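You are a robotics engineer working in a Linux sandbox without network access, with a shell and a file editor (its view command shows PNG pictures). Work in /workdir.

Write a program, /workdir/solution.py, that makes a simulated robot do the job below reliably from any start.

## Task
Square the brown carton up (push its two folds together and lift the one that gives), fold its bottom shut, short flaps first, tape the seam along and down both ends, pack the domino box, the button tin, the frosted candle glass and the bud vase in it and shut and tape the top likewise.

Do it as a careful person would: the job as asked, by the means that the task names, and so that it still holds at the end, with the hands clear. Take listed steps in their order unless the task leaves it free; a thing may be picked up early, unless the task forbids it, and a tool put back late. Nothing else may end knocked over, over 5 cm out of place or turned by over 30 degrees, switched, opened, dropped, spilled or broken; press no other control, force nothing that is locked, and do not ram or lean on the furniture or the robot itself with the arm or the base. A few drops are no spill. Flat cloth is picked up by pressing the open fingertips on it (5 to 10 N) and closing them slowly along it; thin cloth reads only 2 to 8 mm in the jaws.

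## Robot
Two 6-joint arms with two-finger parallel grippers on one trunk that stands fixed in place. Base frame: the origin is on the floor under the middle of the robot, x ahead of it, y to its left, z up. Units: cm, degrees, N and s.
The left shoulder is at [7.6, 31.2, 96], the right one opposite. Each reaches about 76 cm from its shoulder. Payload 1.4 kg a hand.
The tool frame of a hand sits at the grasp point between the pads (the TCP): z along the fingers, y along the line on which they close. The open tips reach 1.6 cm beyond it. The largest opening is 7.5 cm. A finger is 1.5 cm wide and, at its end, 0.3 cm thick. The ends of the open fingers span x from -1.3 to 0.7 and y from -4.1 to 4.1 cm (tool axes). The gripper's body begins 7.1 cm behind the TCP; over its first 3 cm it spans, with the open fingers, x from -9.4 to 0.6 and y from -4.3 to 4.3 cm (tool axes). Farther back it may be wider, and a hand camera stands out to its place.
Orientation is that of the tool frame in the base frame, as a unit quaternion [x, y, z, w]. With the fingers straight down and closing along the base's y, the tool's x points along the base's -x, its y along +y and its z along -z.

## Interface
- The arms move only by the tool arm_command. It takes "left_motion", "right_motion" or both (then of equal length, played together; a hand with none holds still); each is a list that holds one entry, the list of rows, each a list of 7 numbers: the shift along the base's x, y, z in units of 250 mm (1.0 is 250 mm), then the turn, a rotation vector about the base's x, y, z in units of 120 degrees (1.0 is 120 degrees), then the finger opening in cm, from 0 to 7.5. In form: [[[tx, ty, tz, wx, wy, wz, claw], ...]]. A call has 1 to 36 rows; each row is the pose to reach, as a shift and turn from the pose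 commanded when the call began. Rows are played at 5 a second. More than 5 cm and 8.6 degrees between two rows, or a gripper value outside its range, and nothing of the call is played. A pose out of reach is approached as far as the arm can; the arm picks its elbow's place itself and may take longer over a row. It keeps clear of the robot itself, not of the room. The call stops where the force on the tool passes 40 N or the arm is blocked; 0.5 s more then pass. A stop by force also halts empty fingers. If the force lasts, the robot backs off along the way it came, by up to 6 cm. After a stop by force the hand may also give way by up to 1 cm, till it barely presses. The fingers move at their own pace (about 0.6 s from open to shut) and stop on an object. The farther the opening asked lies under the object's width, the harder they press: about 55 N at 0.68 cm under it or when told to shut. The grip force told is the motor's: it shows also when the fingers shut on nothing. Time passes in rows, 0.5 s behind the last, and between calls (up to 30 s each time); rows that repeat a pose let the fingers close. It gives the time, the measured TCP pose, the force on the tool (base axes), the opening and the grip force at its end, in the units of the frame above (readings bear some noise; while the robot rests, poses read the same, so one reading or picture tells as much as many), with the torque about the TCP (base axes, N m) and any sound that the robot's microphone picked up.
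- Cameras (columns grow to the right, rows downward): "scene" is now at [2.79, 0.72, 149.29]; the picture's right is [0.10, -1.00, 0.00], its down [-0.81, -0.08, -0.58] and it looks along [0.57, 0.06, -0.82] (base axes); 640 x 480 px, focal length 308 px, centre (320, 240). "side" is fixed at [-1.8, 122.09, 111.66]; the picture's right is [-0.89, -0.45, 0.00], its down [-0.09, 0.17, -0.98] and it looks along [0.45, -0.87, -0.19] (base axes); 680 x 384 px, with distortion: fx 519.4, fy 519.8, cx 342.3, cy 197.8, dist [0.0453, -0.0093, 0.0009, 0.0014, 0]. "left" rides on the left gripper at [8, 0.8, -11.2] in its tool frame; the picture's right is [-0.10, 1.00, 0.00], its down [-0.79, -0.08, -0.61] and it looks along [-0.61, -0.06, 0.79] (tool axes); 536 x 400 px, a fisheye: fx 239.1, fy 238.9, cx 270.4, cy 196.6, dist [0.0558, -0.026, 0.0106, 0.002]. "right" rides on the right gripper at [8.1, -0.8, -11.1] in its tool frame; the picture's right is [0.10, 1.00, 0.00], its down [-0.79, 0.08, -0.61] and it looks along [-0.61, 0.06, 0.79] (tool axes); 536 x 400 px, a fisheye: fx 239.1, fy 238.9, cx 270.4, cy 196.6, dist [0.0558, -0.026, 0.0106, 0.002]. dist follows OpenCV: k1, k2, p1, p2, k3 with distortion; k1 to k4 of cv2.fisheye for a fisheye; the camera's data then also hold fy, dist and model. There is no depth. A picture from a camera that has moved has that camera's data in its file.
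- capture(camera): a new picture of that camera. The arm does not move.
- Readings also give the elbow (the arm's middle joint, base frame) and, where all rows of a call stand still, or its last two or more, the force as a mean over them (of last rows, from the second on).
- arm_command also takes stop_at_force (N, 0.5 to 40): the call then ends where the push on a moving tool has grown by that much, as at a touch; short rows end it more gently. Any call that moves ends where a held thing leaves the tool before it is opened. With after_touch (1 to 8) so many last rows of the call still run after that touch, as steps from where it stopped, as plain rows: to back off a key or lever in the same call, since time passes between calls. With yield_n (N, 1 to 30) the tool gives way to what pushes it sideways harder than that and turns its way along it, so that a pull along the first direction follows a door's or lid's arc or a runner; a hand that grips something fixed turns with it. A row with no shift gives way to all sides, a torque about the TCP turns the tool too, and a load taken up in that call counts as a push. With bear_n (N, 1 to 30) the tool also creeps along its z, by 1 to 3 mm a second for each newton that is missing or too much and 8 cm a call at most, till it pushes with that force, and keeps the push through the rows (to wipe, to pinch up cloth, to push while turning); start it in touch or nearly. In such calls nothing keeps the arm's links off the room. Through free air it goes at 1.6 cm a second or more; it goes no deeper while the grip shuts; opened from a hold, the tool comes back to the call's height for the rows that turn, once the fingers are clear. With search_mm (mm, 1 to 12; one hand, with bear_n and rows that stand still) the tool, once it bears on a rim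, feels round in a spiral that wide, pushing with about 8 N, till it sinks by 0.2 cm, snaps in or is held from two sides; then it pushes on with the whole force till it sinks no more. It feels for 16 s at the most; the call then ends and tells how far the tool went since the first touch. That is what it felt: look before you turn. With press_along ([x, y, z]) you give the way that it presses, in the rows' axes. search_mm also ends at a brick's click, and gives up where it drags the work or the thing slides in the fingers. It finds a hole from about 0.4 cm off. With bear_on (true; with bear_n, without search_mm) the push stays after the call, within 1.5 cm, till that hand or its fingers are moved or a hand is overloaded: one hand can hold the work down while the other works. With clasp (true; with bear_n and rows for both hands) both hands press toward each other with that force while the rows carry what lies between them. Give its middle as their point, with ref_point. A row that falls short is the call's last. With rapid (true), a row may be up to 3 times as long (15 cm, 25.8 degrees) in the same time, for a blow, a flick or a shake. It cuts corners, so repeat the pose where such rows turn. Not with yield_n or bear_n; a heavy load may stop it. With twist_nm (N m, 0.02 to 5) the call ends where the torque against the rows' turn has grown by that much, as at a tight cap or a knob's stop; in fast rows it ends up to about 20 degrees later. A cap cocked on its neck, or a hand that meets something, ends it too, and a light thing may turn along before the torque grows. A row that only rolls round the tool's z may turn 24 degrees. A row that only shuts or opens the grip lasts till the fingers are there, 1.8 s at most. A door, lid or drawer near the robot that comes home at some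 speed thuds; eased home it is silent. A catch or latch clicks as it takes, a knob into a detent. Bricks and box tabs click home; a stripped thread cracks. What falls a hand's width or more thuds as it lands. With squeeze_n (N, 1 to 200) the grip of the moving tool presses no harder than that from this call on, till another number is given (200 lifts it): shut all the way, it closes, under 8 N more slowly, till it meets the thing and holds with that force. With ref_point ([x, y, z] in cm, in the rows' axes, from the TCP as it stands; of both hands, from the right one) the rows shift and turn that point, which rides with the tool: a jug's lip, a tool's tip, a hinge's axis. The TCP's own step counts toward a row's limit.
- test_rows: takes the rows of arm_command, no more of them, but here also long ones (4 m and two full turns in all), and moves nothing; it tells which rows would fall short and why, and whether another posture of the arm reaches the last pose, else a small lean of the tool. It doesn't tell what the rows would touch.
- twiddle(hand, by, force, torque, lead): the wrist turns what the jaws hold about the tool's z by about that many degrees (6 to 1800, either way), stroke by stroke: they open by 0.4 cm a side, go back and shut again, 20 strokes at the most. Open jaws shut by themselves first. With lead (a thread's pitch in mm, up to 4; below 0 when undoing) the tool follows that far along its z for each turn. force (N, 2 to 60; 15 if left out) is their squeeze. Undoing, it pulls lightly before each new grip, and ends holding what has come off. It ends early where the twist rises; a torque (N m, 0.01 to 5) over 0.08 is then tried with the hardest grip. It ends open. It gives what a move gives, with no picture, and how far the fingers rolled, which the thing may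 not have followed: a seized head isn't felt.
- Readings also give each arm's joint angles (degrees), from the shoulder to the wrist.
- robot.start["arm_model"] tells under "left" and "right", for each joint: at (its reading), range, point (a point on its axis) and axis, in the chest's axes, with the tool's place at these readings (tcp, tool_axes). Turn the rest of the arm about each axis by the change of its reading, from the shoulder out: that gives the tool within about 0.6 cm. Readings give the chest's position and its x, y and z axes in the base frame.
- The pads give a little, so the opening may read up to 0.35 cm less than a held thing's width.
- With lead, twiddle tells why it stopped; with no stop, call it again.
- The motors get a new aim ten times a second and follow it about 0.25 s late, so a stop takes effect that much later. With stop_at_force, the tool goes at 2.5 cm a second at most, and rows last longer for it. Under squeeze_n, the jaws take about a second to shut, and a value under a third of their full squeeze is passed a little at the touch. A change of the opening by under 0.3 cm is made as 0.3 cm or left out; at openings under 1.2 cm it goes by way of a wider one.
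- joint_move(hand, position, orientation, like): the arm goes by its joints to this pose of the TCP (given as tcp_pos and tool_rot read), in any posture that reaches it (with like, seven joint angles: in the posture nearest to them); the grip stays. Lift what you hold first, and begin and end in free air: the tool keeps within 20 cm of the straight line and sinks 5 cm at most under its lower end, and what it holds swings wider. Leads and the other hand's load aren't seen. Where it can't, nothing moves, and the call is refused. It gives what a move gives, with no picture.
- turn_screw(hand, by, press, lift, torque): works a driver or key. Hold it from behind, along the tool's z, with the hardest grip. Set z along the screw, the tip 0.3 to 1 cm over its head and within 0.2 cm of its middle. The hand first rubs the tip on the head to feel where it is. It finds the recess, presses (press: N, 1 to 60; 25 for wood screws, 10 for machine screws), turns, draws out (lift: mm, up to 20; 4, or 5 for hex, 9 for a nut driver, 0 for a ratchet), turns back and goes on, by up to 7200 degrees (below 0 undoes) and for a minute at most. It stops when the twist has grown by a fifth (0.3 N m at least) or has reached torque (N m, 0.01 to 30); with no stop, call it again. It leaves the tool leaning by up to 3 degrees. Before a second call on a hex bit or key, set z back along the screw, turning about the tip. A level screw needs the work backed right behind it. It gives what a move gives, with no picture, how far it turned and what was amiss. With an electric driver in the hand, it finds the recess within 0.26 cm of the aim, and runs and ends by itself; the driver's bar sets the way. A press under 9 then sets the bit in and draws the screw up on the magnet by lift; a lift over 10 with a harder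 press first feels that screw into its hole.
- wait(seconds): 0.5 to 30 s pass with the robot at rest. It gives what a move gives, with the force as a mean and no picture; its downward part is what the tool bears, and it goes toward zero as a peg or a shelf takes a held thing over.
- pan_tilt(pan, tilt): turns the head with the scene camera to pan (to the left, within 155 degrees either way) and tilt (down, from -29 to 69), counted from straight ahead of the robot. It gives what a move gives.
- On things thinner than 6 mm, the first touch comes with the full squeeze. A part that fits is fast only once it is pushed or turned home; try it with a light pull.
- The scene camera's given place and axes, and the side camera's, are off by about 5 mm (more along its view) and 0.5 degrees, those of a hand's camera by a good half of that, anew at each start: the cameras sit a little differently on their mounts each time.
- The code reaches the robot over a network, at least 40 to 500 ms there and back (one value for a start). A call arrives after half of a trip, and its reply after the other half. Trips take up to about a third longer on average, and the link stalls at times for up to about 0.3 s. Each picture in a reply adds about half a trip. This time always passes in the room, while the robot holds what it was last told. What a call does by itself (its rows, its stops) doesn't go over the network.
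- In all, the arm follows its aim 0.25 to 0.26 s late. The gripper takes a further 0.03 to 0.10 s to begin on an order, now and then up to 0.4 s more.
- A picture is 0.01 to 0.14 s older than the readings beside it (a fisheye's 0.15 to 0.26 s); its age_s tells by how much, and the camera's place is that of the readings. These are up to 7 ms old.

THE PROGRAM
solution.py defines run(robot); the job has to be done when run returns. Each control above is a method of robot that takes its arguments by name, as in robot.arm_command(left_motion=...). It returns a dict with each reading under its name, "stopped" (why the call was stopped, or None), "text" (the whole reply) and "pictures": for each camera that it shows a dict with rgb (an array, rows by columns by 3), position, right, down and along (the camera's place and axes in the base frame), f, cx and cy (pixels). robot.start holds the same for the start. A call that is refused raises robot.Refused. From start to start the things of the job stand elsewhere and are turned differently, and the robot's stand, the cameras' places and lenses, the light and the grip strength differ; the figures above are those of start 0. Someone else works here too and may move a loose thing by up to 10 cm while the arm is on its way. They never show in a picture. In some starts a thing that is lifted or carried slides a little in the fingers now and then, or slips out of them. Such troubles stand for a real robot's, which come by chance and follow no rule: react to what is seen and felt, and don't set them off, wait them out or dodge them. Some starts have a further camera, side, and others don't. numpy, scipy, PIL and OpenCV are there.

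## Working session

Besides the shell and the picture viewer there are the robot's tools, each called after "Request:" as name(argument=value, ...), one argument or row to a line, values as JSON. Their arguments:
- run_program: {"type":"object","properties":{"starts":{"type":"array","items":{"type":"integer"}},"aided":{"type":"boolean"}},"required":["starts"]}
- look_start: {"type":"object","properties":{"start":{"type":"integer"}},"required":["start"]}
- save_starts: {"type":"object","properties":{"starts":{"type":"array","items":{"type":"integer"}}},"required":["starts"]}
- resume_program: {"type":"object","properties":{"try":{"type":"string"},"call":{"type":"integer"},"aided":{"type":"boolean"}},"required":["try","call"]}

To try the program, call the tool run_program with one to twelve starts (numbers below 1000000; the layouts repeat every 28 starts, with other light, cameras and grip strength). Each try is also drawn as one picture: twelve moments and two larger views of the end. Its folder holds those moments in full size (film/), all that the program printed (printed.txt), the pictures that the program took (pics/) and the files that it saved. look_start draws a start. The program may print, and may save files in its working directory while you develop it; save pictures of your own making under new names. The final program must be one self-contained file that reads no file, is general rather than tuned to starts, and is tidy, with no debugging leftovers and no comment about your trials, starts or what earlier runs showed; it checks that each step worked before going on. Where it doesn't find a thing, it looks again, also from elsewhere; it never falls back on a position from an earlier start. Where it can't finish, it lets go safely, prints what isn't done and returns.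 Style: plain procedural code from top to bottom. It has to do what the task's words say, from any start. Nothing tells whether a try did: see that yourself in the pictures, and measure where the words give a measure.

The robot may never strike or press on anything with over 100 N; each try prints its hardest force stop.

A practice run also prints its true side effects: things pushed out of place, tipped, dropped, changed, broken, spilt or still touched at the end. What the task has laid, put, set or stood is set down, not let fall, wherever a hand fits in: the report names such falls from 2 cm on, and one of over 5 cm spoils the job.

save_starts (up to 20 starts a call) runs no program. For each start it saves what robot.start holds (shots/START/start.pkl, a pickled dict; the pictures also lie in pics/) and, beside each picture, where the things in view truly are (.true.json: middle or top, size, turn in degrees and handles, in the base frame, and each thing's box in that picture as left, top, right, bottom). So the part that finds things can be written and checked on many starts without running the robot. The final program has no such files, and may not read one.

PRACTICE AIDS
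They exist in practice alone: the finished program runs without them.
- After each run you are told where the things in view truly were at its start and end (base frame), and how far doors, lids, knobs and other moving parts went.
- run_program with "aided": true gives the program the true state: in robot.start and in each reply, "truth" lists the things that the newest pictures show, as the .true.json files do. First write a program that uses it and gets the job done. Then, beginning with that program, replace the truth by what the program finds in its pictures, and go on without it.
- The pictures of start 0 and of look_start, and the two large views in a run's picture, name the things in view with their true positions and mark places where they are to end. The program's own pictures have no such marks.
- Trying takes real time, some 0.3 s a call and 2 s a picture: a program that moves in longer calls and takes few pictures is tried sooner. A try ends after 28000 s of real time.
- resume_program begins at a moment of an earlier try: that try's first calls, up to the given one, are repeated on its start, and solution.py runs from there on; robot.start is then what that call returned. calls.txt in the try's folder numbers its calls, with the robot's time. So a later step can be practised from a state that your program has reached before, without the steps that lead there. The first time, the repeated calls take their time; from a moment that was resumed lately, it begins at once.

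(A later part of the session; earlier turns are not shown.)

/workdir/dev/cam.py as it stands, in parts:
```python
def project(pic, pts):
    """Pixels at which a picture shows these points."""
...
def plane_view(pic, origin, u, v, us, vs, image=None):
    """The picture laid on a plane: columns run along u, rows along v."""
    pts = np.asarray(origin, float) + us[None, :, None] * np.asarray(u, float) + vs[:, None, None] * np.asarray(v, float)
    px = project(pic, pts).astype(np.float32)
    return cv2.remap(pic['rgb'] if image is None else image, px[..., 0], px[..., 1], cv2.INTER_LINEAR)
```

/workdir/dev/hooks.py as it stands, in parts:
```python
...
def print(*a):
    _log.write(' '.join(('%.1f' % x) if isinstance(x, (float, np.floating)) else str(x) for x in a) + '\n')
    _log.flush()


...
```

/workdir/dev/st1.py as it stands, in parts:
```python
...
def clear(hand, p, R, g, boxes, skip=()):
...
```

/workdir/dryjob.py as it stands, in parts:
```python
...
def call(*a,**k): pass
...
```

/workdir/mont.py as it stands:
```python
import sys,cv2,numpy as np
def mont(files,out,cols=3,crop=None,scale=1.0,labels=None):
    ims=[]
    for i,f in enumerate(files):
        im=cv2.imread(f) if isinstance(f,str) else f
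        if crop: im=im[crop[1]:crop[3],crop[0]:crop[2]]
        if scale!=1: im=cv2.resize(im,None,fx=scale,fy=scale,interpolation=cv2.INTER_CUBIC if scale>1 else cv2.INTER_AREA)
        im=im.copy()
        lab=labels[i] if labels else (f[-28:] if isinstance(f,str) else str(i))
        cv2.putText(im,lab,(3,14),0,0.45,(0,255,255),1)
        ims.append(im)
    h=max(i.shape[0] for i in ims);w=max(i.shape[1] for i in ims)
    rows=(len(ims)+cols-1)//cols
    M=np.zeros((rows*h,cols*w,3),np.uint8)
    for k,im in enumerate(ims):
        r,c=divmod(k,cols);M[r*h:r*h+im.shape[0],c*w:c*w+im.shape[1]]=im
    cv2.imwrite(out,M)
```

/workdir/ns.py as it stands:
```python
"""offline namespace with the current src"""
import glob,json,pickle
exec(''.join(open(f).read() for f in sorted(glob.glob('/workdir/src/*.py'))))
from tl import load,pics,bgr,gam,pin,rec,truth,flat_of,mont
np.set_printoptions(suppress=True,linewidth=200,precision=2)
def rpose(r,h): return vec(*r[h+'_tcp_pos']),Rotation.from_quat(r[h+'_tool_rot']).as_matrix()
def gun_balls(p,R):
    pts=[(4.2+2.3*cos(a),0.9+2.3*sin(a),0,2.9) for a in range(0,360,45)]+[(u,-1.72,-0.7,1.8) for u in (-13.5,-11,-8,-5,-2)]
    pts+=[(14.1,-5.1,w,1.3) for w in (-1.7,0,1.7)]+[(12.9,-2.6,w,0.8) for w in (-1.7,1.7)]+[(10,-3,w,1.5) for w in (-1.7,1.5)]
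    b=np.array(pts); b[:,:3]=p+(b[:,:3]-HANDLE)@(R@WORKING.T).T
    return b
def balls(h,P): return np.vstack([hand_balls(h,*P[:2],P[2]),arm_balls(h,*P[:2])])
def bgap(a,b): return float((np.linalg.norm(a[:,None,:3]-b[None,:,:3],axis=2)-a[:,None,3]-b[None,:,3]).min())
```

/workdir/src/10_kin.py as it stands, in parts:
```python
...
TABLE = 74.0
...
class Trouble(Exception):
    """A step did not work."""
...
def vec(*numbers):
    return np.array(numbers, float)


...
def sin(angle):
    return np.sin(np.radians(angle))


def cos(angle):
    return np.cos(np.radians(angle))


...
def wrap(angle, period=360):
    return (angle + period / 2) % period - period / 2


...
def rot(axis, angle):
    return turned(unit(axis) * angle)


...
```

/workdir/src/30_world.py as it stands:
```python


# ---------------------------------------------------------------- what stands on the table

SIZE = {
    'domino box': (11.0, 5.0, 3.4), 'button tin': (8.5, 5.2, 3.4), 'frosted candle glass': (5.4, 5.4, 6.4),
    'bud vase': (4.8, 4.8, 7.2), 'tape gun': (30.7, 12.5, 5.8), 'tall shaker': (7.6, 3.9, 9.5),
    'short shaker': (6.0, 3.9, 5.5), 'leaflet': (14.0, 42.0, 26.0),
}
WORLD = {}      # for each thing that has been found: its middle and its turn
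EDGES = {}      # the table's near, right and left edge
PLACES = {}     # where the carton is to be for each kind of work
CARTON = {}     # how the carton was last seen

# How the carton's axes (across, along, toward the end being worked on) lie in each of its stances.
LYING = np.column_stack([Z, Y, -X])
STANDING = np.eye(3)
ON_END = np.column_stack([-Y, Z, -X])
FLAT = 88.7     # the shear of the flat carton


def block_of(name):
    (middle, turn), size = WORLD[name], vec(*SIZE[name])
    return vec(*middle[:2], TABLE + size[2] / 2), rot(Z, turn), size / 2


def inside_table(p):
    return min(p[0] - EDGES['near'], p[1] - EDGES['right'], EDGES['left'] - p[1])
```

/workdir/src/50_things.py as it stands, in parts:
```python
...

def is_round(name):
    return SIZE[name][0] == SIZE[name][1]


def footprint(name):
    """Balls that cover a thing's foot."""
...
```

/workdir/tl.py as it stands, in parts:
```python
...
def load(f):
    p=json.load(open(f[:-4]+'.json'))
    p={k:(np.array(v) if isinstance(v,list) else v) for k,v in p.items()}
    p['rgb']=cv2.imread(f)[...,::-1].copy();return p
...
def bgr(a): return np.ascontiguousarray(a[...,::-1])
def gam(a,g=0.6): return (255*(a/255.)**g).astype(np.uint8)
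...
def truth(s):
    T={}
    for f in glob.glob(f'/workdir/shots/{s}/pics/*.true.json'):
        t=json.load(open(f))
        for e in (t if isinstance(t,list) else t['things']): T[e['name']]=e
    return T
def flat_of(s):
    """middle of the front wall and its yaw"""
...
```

```bash
cd /workdir
cat > /tmp/c1.py <<'E'
from tl import *
rows=[]
for s in range(28):
    p=load(f'/workdir/shots/{s}/pics/000_scene.png'); T=truth(s); c,yaw=flat_of(s)
    im=cv2.GaussianBlur(p['rgb'].astype(np.float32),(0,0),0.7)+4
    L=np.log(im); u=L[...,0]-L[...,1]; v=L[...,2]-L[...,1]
    g=(u<-0.12)&(v<0.1)&(v>-0.4)&(im[...,1]>35)
    tab=np.median(im[g],0)
    if s<10: print(s,tab,g.sum(),'sd u,v',np.percentile(u[g],[5,95])-np.median(u[g]),np.percentile(v[g],[5,95])-np.median(v[g]))
    tiles=[]
    for n in ('domino box','button tin','frosted candle glass','bud vase','tall shaker','red tape gun'):
        if n in T:
            q=project(p,T[n]['centre']); r=20 if 'gun' not in n else 60
            tiles.append(cv2.resize(cv2.getRectSubPix(p['rgb'],(2*r,2*r),tuple(map(float,q))),(120,120),interpolation=cv2.INTER_CUBIC))
        else: tiles.append(np.zeros((120,120,3),np.uint8))
    rows.append(np.hstack(tiles))
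k=[1,3,4,9,11,14,16,22,24,27,2,20]
cv2.imwrite('v/a.png',bgr(np.hstack([np.vstack([rows[i] for i in k[:6]]),np.vstack([rows[i] for i in k[6:]])])))
E
./py /tmp/c1.py
```

```text
0 [ 85.18 102.11  86.06] 31170 sd u,v [-0.03  0.04] [-0.04  0.03]
1 [70.6  84.67 70.62] 37677 sd u,v [-0.04  0.04] [-0.06  0.03]
2 [78.44 95.9  83.27] 23750 sd u,v [-0.03  0.04] [-0.03  0.02]
3 [78.52 97.6  84.78] 43302 sd u,v [-0.04  0.05] [-0.06  0.04]
4 [70.39 86.05 72.3 ] 46313 sd u,v [-0.04  0.04] [-0.05  0.03]
5 [63.95 76.11 63.93] 26890 sd u,v [-0.04  0.04] [-0.03  0.03]
6 [75.02 96.59 84.37] 33646 sd u,v [-0.03  0.06] [-0.03  0.03]
7 [ 87.6  104.19  85.95] 28558 sd u,v [-0.03  0.03] [-0.03  0.03]
8 [66.41 77.73 64.96] 17215 sd u,v [-0.04  0.03] [-0.04  0.03]
9 [67.78 82.93 73.66] 30275 sd u,v [-0.04  0.05] [-0.03  0.03]
```

View /workdir/v/a.png

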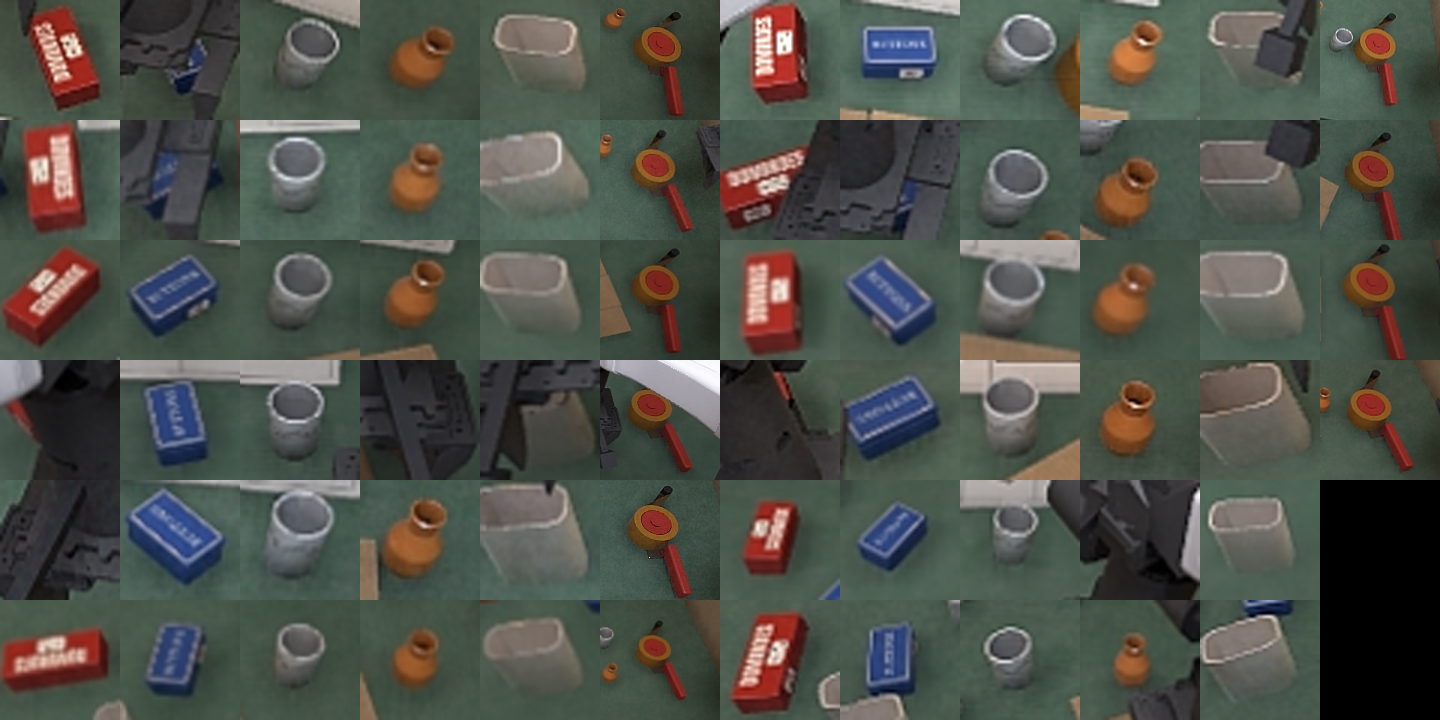

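```bash
cd /workdir && cat > /tmp/c2.py <<'E'
from tl import *
S={}
plot=np.full((500,900,3),255,np.uint8)
for s in range(28):
    p=load(f'/workdir/shots/{s}/pics/000_scene.png'); T=truth(s); c,yaw=flat_of(s)
    im=cv2.GaussianBlur(p['rgb'].astype(np.float32),(0,0),0.7)+4
    L=np.log(im); u=L[...,0]-L[...,1]; v=L[...,2]-L[...,1]
    g=(u<-0.1)&(v<0.1)&(v>-0.4)&(im[...,1]>35)
    L=L-np.median(L[g],0); F=np.dstack([L[...,0]-L[...,1],L[...,2]-L[...,1],L.mean(2)])
    def add(n,pts):
        m=np.zeros(g.shape,np.uint8); cv2.fillConvexPoly(m,cv2.convexHull(project(p,pts).astype(np.int32)),1)
        m=cv2.erode(m,np.ones((3,3)))>0
        if m.sum()>10 and np.percentile(F[m][:,2],25)>-0.55 and not(n!='leaf' and np.percentile(F[m][:,2],60)>0.85): S.setdefault(n,[]).append(F[m])
    cube=np.array([(a,b,c) for a in(-1,1) for b in(-1,1) for c in(-1,1)])
    for n,t in T.items():
        if 'carton' in n or 'gun' in n: continue
        k=0.45 if n[0] in 'dts' or 'tin' in n else 0.3
        add(n,t['centre']+(cube*k*np.array(t['size']))@rot(Z,t.get('yaw',0)).T)
    add('carton',c+(cube*(8,10,0)+(3,0,0))@rot(Z,yaw).T)
    if 'red tape gun' in T:
        t=T['red tape gun']; B=rot(Z,t['yaw'])
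        add('handle',t['centre']+(cube*(3,1,0.5)+(-9,-1.7,0))@B.T); add('hub',t['centre']+(cube*(1.8,1.8,0)+(4.2,.9,2.6))@B.T); add('roll',t['centre']+(cube*(.5,2,1.5)+(-.8,.9,0))@B.T)
    S.setdefault('table',[]).append(F[g][::20])
    add('wall',cube*(0,40,8)+(125,0,95))
for n,a in S.items():
    med=np.array([np.median(x,0) for x in a]); al=np.vstack(a)
    print('%-14s'%n[:14],len(a),*['%s %s..%s (%s)'%(k,*np.percentile(med[:,i],[10,90]).round(2),np.percentile(al[:,i],[10,90]).round(2)) for i,k in enumerate('uvl')])
p=load('/workdir/shots/24/pics/000_scene.png')
ims=[]
for s in (23,11,8,20):
    p=load(f'/workdir/shots/{s}/pics/000_scene.png')
    ims.append(gam(bgr(plane_view(p,vec(0,0,74),-Y,-X,np.arange(-45,45,0.25),np.arange(-125,-50,0.25))),0.7))
cv2.imwrite('v/a.png',np.hstack(ims))
E
./py /tmp/c2.py
```

```text
domino box     18 u 0.41..1.03 ([0.27 1.39]) v 0.03..0.09 ([-0.06  0.15]) l -0.27..0.19 ([-0.58  0.82])
button tin     26 u -0.07..0.12 ([-0.17  0.16]) v 0.33..0.58 ([0.21 0.7 ]) l -0.1..0.14 ([-0.5   0.36])
frosted candle 21 u 0.17..0.2 ([0.16 0.22]) v 0.15..0.19 ([0.12 0.2 ]) l -0.17..0.27 ([-0.4   0.54])
bud vase       23 u 0.23..0.7 ([0.21 0.73]) v -0.48..0.19 ([-0.52  0.19]) l -0.31..0.14 ([-0.48  0.21])
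short shaker   28 u 0.22..0.27 ([0.11 0.3 ]) v 0.06..0.09 ([0.01 0.11]) l 0.2..0.44 ([0.01 0.5 ])
tall shaker    26 u 0.2..0.24 ([0.13 0.29]) v 0.07..0.14 ([0.02 0.12]) l -0.05..0.37 ([-0.09  0.46])
carton         28 u 0.41..0.42 ([0.4  0.43]) v -0.13..-0.11 ([-0.14 -0.09]) l 0.15..0.4 ([0.08 0.43])
table          28 u -0.01..0.01 ([-0.03  0.04]) v -0.01..0.0 ([-0.03  0.02]) l -0.0..0.0 ([-0.28  0.14])
wall           28 u 0.33..0.35 ([0.33 0.35]) v -0.05..-0.04 ([-0.06 -0.04]) l 0.22..0.37 ([0.21 0.37])
hub            10 u 1.31..1.37 ([1.28 1.39]) v -0.01..0.02 ([-0.04  0.03]) l -0.28..-0.17 ([-0.33 -0.16])
roll           7 u 0.59..0.62 ([0.56 0.67]) v -0.66..-0.51 ([-0.76 -0.33]) l -0.48..-0.21 ([-0.57  0.02])
handle         6 u 1.12..1.26 ([0.7  1.33]) v 0.0..0.03 ([-0.03  0.05]) l -0.28..-0.18 ([-0.35 -0.12])
```

View /workdir/v/a.png

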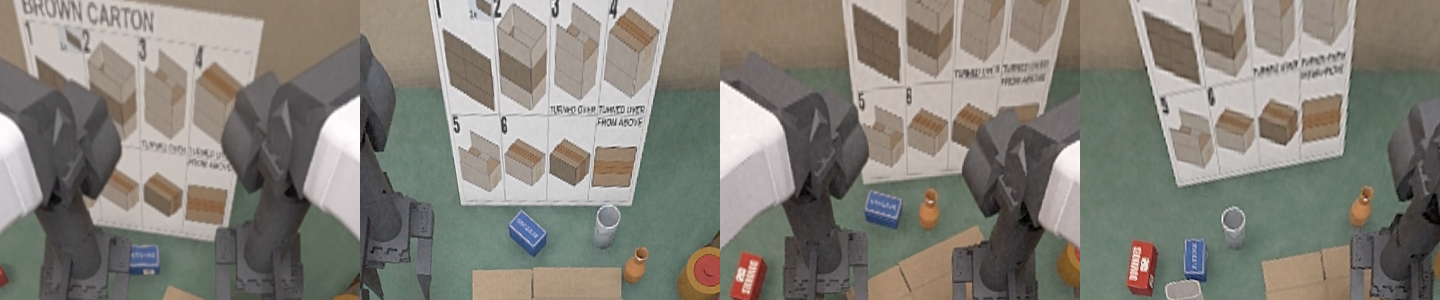

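```bash
cd /workdir
cat > src/32_vision.py <<'E'


# ---------------------------------------------------------------- seeing

# Redness and blueness against the table's green, the least and the most brightness, and the spread of the hue.
COLOURS = {
    'card': (0.415, -0.12, -2.0, 1.2, 0.05), 'red': (1.1, 0.0, -1.5, 1.0, 0.15), 'blue': (-0.1, 0.55, -1.5, 0.8, 0.2),
    'orange': (0.65, -0.52, -1.2, 0.8, 0.13), 'grey': (0.19, 0.17, -0.45, 1.0, 0.04), 'beige': (0.21, 0.07, -0.2, 0.7, 0.04),
    'white': (0.24, 0.12, 0.55, 2.0, 0.08),
}
GREEN = {}      # the table's colour in each camera
OFFSET = np.zeros(3)    # what is to be added to places seen by the scene camera to get the arms' places


def project(pic, points):
    """The pixels at which a picture shows these points."""
    x, y, z = np.moveaxis((points - pic['position']) @ pic['axes'], -1, 0)
    if pic.get('model') == 'fisheye':
        r = np.hypot(x, y) + 1e-9
        a = np.minimum(np.arctan2(r, z), 1.6)
        scale = a * np.polyval([*pic['dist'][3::-1], 1], a * a) / r
    else:
        scale = 1 / np.maximum(z, 1e-3)
    return np.stack([pic['cx'] + pic['f'] * x * scale, pic['cy'] + pic['f'] * y * scale], -1)


def read_picture(camera, pic):
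    """Adds to a picture each pixel's redness, blueness and brightness against the table's."""
    logs = np.log(cv2.GaussianBlur(pic['rgb'].astype(np.float32), (0, 0), 0.7) + 4)
    red, green, blue = np.moveaxis(logs, -1, 0)
    table = (red - green < -0.08) & (np.abs(blue - green + 0.15) < 0.2) & (green > 3.5)
    if table.sum() > 4000 or camera not in GREEN:
        GREEN[camera] = np.median(logs[table], axis=0) if table.any() else np.log(vec(76, 92, 79))
    red, green, blue = np.moveaxis(logs - GREEN[camera].astype(np.float32), -1, 0)
    return dict(pic, tints=np.dstack([red - green, blue - green, (red + green + blue) / 3, np.ones_like(red)]),
                axes=np.column_stack([pic['right'], pic['down'], pic['along']]),
                position=vec(*pic['position']) + OFFSET * (camera == 'scene'))


def picture(camera):
    return read_picture(camera, call('capture', camera=camera)['pictures'][camera])


def likeness(tints, colour):
    """For each pixel: 1 where it has the colour, -1 where it shows the table, 0 where it shows something else."""
    u, v, dim, bright, spread = COLOURS[colour]
    redness, blueness, light, free = np.moveaxis(tints, -1, 0)
    part = (redness * u + blueness * v) / (u * u + v * v)
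    astray = np.hypot(redness - np.clip(part, -0.3, 1.35) * u, blueness - np.clip(part, -0.3, 1.35) * v)
    fits = np.clip(2 - astray / np.maximum(spread * part, 0.06), 0, 1) * ((part < 0.5) | (light > dim) & (light < bright))
    return np.clip(4 * part - 2, -1, 1) * fits * free


def from_above(pic, image, level, step=1.0):
    """The image laid on a level over the table, with the place of each of its cells."""
    places = np.stack([*np.mgrid[14:100:step, -78:64:step], np.full(np.mgrid[14:100:step, -78:64:step][0].shape, level)], -1)
    pixels = project(pic, places).astype(np.float32)
    return cv2.remap(image.astype(np.float32), pixels[..., 0], pixels[..., 1], cv2.INTER_LINEAR), places


def zoomed(pic, points, margin, size):
    """The part of a picture that shows these points and a margin around them, enlarged to a given size."""
    pixels = project(pic, np.vstack([points + margin * way for way in (X, -X, Y, -Y)]))
    low, high = np.maximum(pixels.min(0), -50), np.minimum(pixels.max(0), 700)
    scale = size / max((high - low).max(), 10)
    shape = np.maximum((high - low) * scale, 4).astype(int)
    tints = cv2.warpAffine(pic['tints'], np.column_stack([np.eye(2), -low]) * scale, tuple(shape.tolist()))
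    return dict(pic, tints=tints, f=pic['f'] * scale, cx=(pic['cx'] - low[0]) * scale, cy=(pic['cy'] - low[1]) * scale)


def paint(pic, parts):
    """An image that holds in each pixel the number of the last of these convex parts that covers it."""
    labels = np.zeros(pic['tints'].shape[:2], np.uint8)
    for number, points in enumerate(parts, 1):
        hull = cv2.convexHull(np.clip(project(pic, points) * 16, -1e6, 1e6).astype(np.int32))
        cv2.fillConvexPoly(labels, hull, number, shift=4)
    return labels


def climb(worth, start, steps, rounds=4):
    """Changes numbers by ever smaller steps for as long as their worth grows."""
    best, value = np.array(start, float), worth(start)
    for level in range(rounds):
        for _ in range(8):
            before = value
            for change in np.diag(steps)[np.nonzero(steps)] / 2 ** level:
                for trial in (best + change, best - change):
                    new = worth(trial)
                    if new > value:
                        best, value = trial, new
                        break
            if value == before:
                break
    return best, value


def brick(size, middle):
    return np.array(list(itertools.product((-0.5, 0.5), repeat=3))) * size + middle


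def rounded(*rings, middle=(0, 0)):
    """Points on level rings (radius, height)."""
    return np.array([(middle[0] + r * cos(a), middle[1] + r * sin(a), z) for r, z in rings for a in range(0, 360, 20)])


def shape_of(name):
    """The coloured convex parts of a thing, as it stands on the table."""
    length, width, height = SIZE[name]
    if name == 'tape gun':
        return [('red', brick((12.5, 2.0, 3.6), (-9.0, -1.72, 1.9))), ('orange', rounded((5.0, 0.6), (5.0, 5.4), middle=(4.2, 0.9))),
                ('red', rounded((3.3, 5.6), middle=(4.2, 0.9)))]
    if name == 'bud vase':
        return [('orange', rounded((1.7, 0), (2.4, 1.5), (2.4, 3.0), (1.3, 5.0))), ('orange', rounded((1.2, 5.0), (1.6, 7.2)))]
    if name == 'frosted candle glass':
        return [('grey', rounded((2.5, 0), (2.7, height)))]
    if name == 'leaflet':
        return [('white', brick((0, width, height), (0, 0, height / 2)) @ rot(Y, 30).T)]
    colour = {'domino box': 'red', 'button tin': 'blue'}.get(name, 'beige')
    return [(colour, brick(SIZE[name], (0, 0, height / 2)))]


def placed(shape, x, y, turn):
    return [points @ rot(Z, turn).T + vec(x, y, TABLE) for _, points in shape]


def fit_thing(pic, name, place, turns=(0,), reach=4.0):
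    """Fits a thing's outline near a place. Gives how well it shows there (1 at best), and its place."""
    shape = shape_of(name)
    starts = [vec(*place[0][:2], place[1] + turn) for turn in turns]
    view = zoomed(pic, np.vstack([part for start in starts for part in placed(shape, *start)]), reach, 150)
    maps = [likeness(view['tints'], colour) for colour, _ in shape]
    if name in ('domino box', 'button tin'):
        maps = [np.maximum(maps[0], 0.6 * (cv2.blur(maps[0], (15, 15)) > 0) * (view['tints'][..., 2] > 0.35) - 1 * (maps[0] < 0))]

    def worth(numbers):
        labels = paint(view, placed(shape, *numbers))
        return sum(like[labels == number].sum() for number, like in enumerate(maps, 1))
    steps = vec(1.6, 1.6, 0 if is_round(name) else 12)
    best = max((climb(worth, start, steps, 2) for start in starts), key=lambda found: found[1])[0]
    best, value = climb(worth, best, steps / 4, 3)
    inside = paint(view, placed(shape, *best)) > 0
    rim = ndimage.binary_dilation(inside, iterations=8) & ~ndimage.binary_dilation(inside, iterations=3)
    spill = np.clip(np.max(maps, axis=0), 0, 1)[rim].mean() if rim.any() else 1
    return value / max(inside.sum(), 200) - spill, (best[:2], best[2])


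def find_thing(pic, name):
    """Tries the likeliest spots on the table for a thing. Gives how well it shows at the best one, and its place."""
    colour, points = shape_of(name)[name == 'tape gun']
    middle = points.mean(0)
    like, places = from_above(pic, likeness(pic['tints'], colour), TABLE + middle[2])
    blur = min(SIZE[name][1] / 3, 8)
    blobs = ndimage.gaussian_filter(np.maximum(like, 0), blur) - ndimage.gaussian_filter(np.maximum(like, 0), 2 * blur)
    peaks = (blobs == ndimage.maximum_filter(blobs, 5)) & (inside_table(np.moveaxis(places, -1, 0)) > -1)
    turns = [0] if is_round(name) or name == 'leaflet' else range(0, 360 if name == 'tape gun' else 180, 45)
    found = [fit_thing(pic, name, WORLD[name])] if name in WORLD else []
    if not found or found[0][0] < 0.65:
        for spot in places[peaks][np.argsort(-blobs[peaks])[:3]]:
            found += [fit_thing(pic, name, (spot - rot(Z, turn) @ middle, turn), reach=6) for turn in turns]
    return max(found, key=lambda one: one[0], default=(0, None))


def claim(pic, parts):
    """Marks the pixels of something that has been found, so that they count for nothing else."""
    pic['tints'][ndimage.binary_dilation(paint(pic, parts) > 0), 3] = 0


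def find_edges(pic):
    green, places = from_above(pic, np.hypot(pic['tints'][..., 0], pic['tints'][..., 1]) < 0.1, TABLE, 0.5)
    top = places[ndimage.binary_opening(green > 0.5, iterations=2)]
    if len(top) < 4000:
        raise Trouble('the table is not to be seen')
    EDGES.update(near=np.percentile(top[:, 0], 0.3), right=np.percentile(top[:, 1], 0.2), left=np.percentile(top[:, 1], 99.8))
E
python - <<'E'
def sub(f,a,b,n=1):
    s=open(f).read(); assert a in s,(f,a); open(f,'w').write(s.replace(a,b) if n==0 else s.replace(a,b,n))
sub('/workdir/src/30_world.py',"'leaflet': (14.0, 42.0, 26.0)","'leaflet': (1.0, 42.0, 29.7)")
sub('/workdir/src/30_world.py',"    return min(p[0] - EDGES['near'], p[1] - EDGES['right'], EDGES['left'] - p[1])","    return np.min([p[0] - EDGES['near'], p[1] - EDGES['right'], EDGES['left'] - p[1]], axis=0)")
sub('/workdir/src/30_world.py',"""    return vec(*middle[:2], TABLE + size[2] / 2), rot(Z, turn), size / 2
""","""    axes = rot(Z, turn) @ rot(Y, 30 * (name == 'leaflet'))
    return vec(*middle[:2], TABLE) + axes[:, 2] * size[2] / 2, axes, size / 2


def is_round(name):
    return SIZE[name][0] == SIZE[name][1]
""")
sub('/workdir/src/50_things.py',"""def is_round(name):
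    return SIZE[name][0] == SIZE[name][1]


""","")
E
cat > /tmp/v1.py <<'E'
from ns import *
import time,sys
ims=[]; LF={}
for s in range(28):
    GREEN.clear(); WORLD.clear(); t=time.time()
    p=read_picture('scene',load(f'/workdir/shots/{s}/pics/000_scene.png')); T=truth(s); T['tape gun']=T.get('red tape gun')
    find_edges(p); out='%d %s'%(s,np.round(list(EDGES.values())))
    a=gam(bgr(p['rgb']),0.7)
    for n in ('leaflet','tape gun','domino box','button tin','bud vase','tall shaker','short shaker','frosted candle glass'):
        sc,pl=find_thing(p,n)
        if sc>0.3:
            parts=placed(shape_of(n),*pl[0],pl[1]); claim(p,parts)
            for q in parts: cv2.polylines(a,[cv2.convexHull((project(p,q)*16).astype(np.int32))],True,(0,255,255),1,shift=4)
        if n=='leaflet': out+=' L %.2f %s %.0f'%(sc,pl[0].round(0),pl[1]); LF[s]=pl
        elif T.get(n) and sc>0.45:
            e=pl[0]-T[n]['centre'][:2]
            out+='|%s %.1f %.1f,%.1f'%(n[:2] if 'sh' not in n else n[0].upper(),sc,*e)+('' if is_round(n) else ' %.0f'%wrap(pl[1]-T[n]['yaw'],180))
    if s<14: print(out,'%.0fs'%(time.time()-t))
    ims.append(a[20:340,80:560])
pickle.dump(LF,open('/workdir/leaf.pkl','wb'))
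cv2.imwrite('v/a.png',np.vstack([np.hstack([ims[i] for i in k]) for k in ((1,4,9),(14,20,24))]))
E
./py /tmp/v1.py
```

```text
0 [ 32. -64.  53.] L 0.39 [ 75. -10.] 0|do 0.5 0.2,0.2 1|bu 0.6 0.4,0.2 -2|T 0.7 0.7,0.2 6|S 0.7 0.7,0.4 -16|fr 0.7 54.1,-8.8 0s
1 [ 20. -62.  58.] L 0.58 [69. -3.] -6|ta 0.8 -0.1,-0.5 3|do 0.6 0.5,-0.2 0|bu 0.7 0.4,-0.2|T 0.7 0.9,-0.0 -15|S 0.8 0.7,0.0 -8|fr 0.7 0.8,-0.4 0s
2 [ 32. -60.  59.] L 0.45 [ 82. -12.] 4|do 0.6 0.3,1.2 2|bu 0.7 0.6,1.0 4|T 0.7 0.7,0.8 16|S 0.7 0.3,0.8 -16|fr 0.7 1.7,0.8 0s
3 [ 19. -62.  58.] L 0.58 [64. -2.] 0|ta 0.8 -0.1,-0.1 3|do 0.5 0.4,0.7 0|bu 0.6 0.3,0.2|T 0.7 0.6,1.0 -11|S 0.7 0.4,1.0 -6|fr 0.8 1.2,0.4 0s
4 [ 20. -61.  59.] L 0.56 [66. -4.] 2|ta 0.8 0.3,-0.1 3|do 0.6 0.3,0.9 2|bu 0.7 0.5,0.6 3|bu 0.7 0.6,0.5|T 0.7 0.6,0.9 -12|S 0.7 0.3,1.1 -6|fr 0.8 0.9,0.4 0s
5 [ 27. -63.  58.] L 0.54 [74.  5.] -3|bu 0.7 0.0,-0.7 -3|T 0.5 2.3,-0.8 -87|S 0.7 0.3,-0.2 -13|fr 0.8 1.1,-0.7 0s
6 [ 32. -60.  59.] L 0.49 [83.  1.] -10|do 0.6 0.5,1.1 1|bu 0.7 0.5,1.2 0|bu 0.5 0.8,0.8|S 0.7 0.5,1.3 -14|fr 0.8 1.0,1.0 0s
7 [ 32. -71.  48.] L 0.51 [ 83. -11.] -1|bu 0.7 0.4,-0.6 -4|bu 0.7 0.5,-0.5|T 0.8 1.0,-0.2 3|S 0.7 0.5,-0.2 -18|fr 0.5 0.4,-0.9 0s
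8 [ 32. -66.  53.] L 0.52 [ 82. -11.] 3|do 0.6 0.4,0.4 -0|bu 0.7 0.3,0.4 6|bu 0.7 0.2,0.4|T 0.6 -4.3,-84.8 -51|S 0.7 0.7,0.8 -16|fr 0.5 -6.8,41.6 0s
9 [ 28. -60.  58.] L 0.53 [75.  9.] -3|ta 0.7 -0.4,0.8 3|bu 0.7 0.1,0.4 -2|S 0.6 0.2,0.2 -16|fr 0.7 0.8,0.5 0s
10 [ 32. -66.  52.] L 0.55 [79. -9.] 2|do 0.6 -0.7,-0.2 0|bu 0.6 -0.4,0.0 -3|bu 0.6 -0.4,-0.1|T 0.8 -0.1,0.0 11|S 0.7 -0.1,0.1 -14|fr 0.5 36.0,-28.2 0s
11 [ 28. -61.  59.] L 0.57 [74. -2.] 0|ta 0.8 -0.3,0.0 3|bu 0.7 0.4,0.6 -1|bu 0.7 0.1,0.3|T 0.8 0.7,0.8 18|S 0.7 0.5,1.2 -9|fr 0.9 0.7,0.3 0s
12 [ 33. -66.  52.] L 0.54 [85. -6.] 9|do 0.5 1.7,-0.9 -2|bu 0.6 1.5,-0.9 -2|bu 0.6 1.2,-1.2|T 0.8 1.9,-0.7 9|S 0.7 2.0,-0.3 -13|fr 0.6 16.6,-7.8 0s
13 [ 32. -64.  54.] L 0.52 [68. 48.] 50|bu 0.6 -0.4,0.7 -1|T 0.5 53.7,-51.2 -9|S 0.6 0.2,0.4 -7|fr 0.5 2.7,0.1 0s
```

View /workdir/v/a.png

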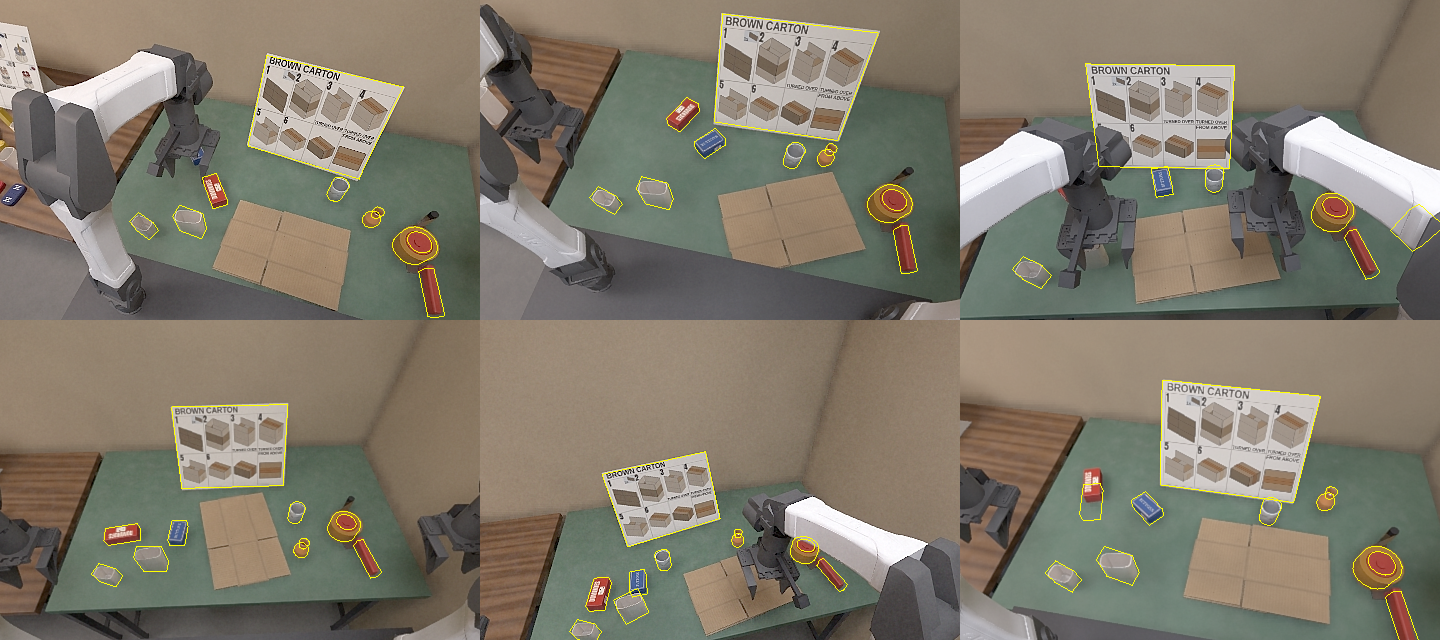

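```bash
cd /workdir && cat > /tmp/v2.py <<'E'
from ns import *
ims=[]
for s,n in ((24,'domino box'),(3,'domino box'),(24,'frosted candle glass'),(14,'tall shaker'),(24,'tape gun'),(24,'bud vase')):
    GREEN.clear(); p=read_picture('scene',load(f'/workdir/shots/{s}/pics/000_scene.png')); T=truth(s); T['tape gun']=T.get('red tape gun')
    t=T[n]; sc,pl=fit_thing(p,n,(vec(*t['centre']),t.get('yaw',0))); print(n,sc,pl,t['centre'],t.get('yaw'))
    parts=placed(shape_of(n),*pl[0],pl[1]); v=zoomed(p,np.vstack(parts),3,230)
    a=np.max([likeness(v['tints'],c) for c,_ in shape_of(n)],axis=0); a=cv2.cvtColor(((a+1)*127).astype(np.uint8),cv2.COLOR_GRAY2BGR)
    for q in parts: cv2.polylines(a,[cv2.convexHull((project(v,q)*16).astype(np.int32))],True,(0,0,255),1,shift=4)
    b=np.zeros((230,230,3),np.uint8); b[:a.shape[0],:a.shape[1]]=a; ims.append(b)
cv2.imwrite('v/a.png',np.hstack(ims))
E
./py /tmp/v2.py
```

```text
domino box 0.4659146142368423 (array([59.2, 44.9]), np.float64(20.5)) [59.4, 44.1, 75.7] 19.0
domino box 0.5438680928706066 (array([56.2, 21.4]), np.float64(-171.0)) [55.8, 20.7, 75.7] -171.0
frosted candle glass 0.5594410589121732 (array([ 59.1, -10.1]), np.float64(169.0)) [56.3, -10.8, 77.2] 169.0
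tall shaker 0.7158407170653991 (array([41.9, 26.4]), np.float64(-93.0)) [41.5, 26.0, 78.7] -81.0
tape gun 0.7527115185206454 (array([ 39.6, -39.6]), np.float64(10.5)) [39.9, -40.8, 76.9] 6.0
bud vase 0.6533221053589958 (array([ 63.9, -26.2]), np.float64(114.0)) [64.1, -27.6, 77.6] 114.0
```

View /workdir/v/a.png

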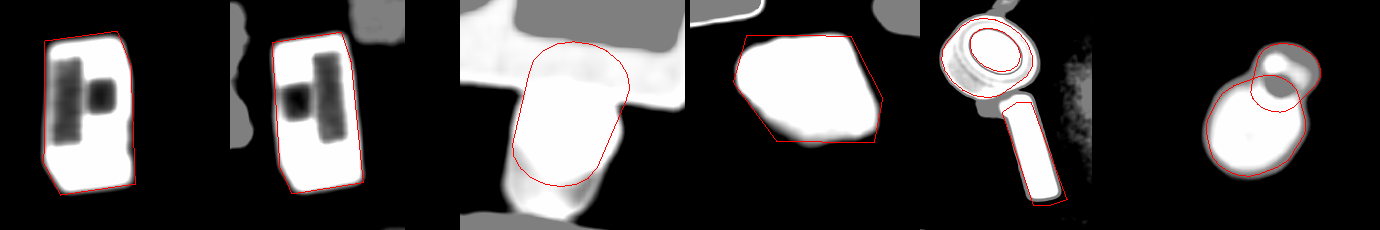

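```bash
cd /workdir && python - <<'E'
def sub(f,a,b,n=1):
    s=open(f).read(); assert a in s,(f,a); open(f,'w').write(s.replace(a,b) if n==0 else s.replace(a,b,n))
f='/workdir/src/32_vision.py'
sub(f,"""* ((part < 0.5) | (light > dim) & (light < bright))
""","""* np.where(part < 0.5, light < 0.4, (light > dim) & (light < bright))
""")
sub(f,"""    if name in ('domino box', 'button tin'):
        maps = [np.maximum(maps[0], 0.6 * (cv2.blur(maps[0], (15, 15)) > 0) * (view['tints'][..., 2] > 0.35) - 1 * (maps[0] < 0))]
""","")
sub(f,"""    colour = {'domino box': 'red', 'button tin': 'blue'}.get(name, 'beige')
    return [(colour, brick(SIZE[name], (0, 0, height / 2)))]
""","""    if 'shaker' in name:
        return [('beige', np.vstack([rounded((1.9, 0), (1.9, height), middle=(end * (length / 2 - 1.9), 0)) for end in (1, -1)]))]
    return [('red' if name == 'domino box' else 'blue', brick(SIZE[name], (0, 0, height / 2)))]
""")
E
cat > /tmp/v3.py <<'E'
from ns import *
D=[]
for s in range(28):
    GREEN.clear(); p=read_picture('scene',load(f'/workdir/shots/{s}/pics/000_scene.png')); T=truth(s); T['tape gun']=T.get('red tape gun')
    sc,pl=find_thing(p,'leaflet')
    if sc>0.45: claim(p,placed(shape_of('leaflet'),*pl[0],pl[1]))
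    es=[]
    for n in ('domino box','button tin'):
        if n in T:
            sc,pl=fit_thing(p,n,(vec(*T[n]['centre']),T[n]['yaw']))
            if sc>0.6: es.append(pl[0]-T[n]['centre'][:2])
    if es: D.append((p,T,np.mean(es,0)))
print(len(D),np.mean([d[2] for d in D],0),np.std([d[2] for d in D],0))
def tune(n,make,start,steps,need):
    V=[]
    for p,T,e in D:
        if T.get(n):
            t=T[n]; sc,pl=fit_thing(p,n,(vec(*t['centre']),t.get('yaw',0)))
            if sc>need:
                v=zoomed(p,np.vstack(placed(shape_of(n),*pl[0],pl[1])),3,200); V.append((v,[likeness(v['tints'],c) for c,_ in shape_of(n)],(*(t['centre'][:2]+e),t.get('yaw',0))))
    def worth(q):
        tot=0
        for v,maps,pl in V:
            lab=paint(v,placed(make(q),*pl)); tot+=sum((m[lab==k]-0.1).sum() for k,m in enumerate(maps,1))
        return tot
    print(n,len(V),climb(worth,start,np.array(steps),3)[0])
tune('tape gun',lambda q:[(0,brick((q[0],2,3.6),(0,0,0))@rot(Z,q[7]).T+(q[1],q[2],1.9)),(0,rounded((q[5],0.6),(q[5],5.4),middle=q[3:5])),(0,rounded((q[6],5.6),middle=q[3:5]))],[12.5,-9,-1.72,4.2,.9,5,3.3,0],[.4]*7+[2],0.7)
tune('frosted candle glass',lambda q:[(0,rounded((q[0],q[1]),(q[2],q[3])))],[2.5,0,2.7,6.4],[.3]*4,0.7)
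tune('bud vase',lambda q:[(0,rounded((q[0],0),(q[1],1.5),(q[2],3),(q[3],5))),(0,rounded((q[3],5),(q[4],q[5])))],[1.7,2.4,2.4,1.3,1.6,7.2],[.3]*6,0.6)
for n in ('tall shaker','short shaker'):
    tune(n,lambda q:[(0,np.vstack([rounded((q[0],q[1]),(q[2],q[3]),middle=(e*q[4],0)) for e in(1,-1)]))],[1.9,0,1.9,SIZE[n][2],SIZE[n][0]/2-1.9],[.3]*5,0.7)
E
./py /tmp/v3.py
```

```text
Traceback (most recent call last):
  File "/tmp/v3.py", line 5, in <module>
    sc,pl=find_thing(p,'leaflet')
          ~~~~~~~~~~^^^^^^^^^^^^^
  File "<string>", line 505, in find_thing
  File "<string>", line 352, in inside_table
KeyError: 'near'
```

```bash
cd /workdir && sed -i "s/    sc,pl=find_thing(p,'leaflet')/    find_edges(p); sc,pl=find_thing(p,'leaflet')/" /tmp/v3.py && ./py /tmp/v3.py
```

```text
21 [0.45 0.41] [0.55 0.6 ]
tape gun 7 [12.7  -8.5  -2.52  3.4   0.7   5.4   3.4   2.  ]
frosted candle glass 11 [2.2  0.67 2.78 6.7 ]
bud vase 10 [1.7  2.33 2.32 1.23 1.3  6.98]
tall shaker 16 [1.6  0.3  2.2  9.2  2.05]
short shaker 21 [1.6  0.3  2.2  4.98 1.4 ]
```

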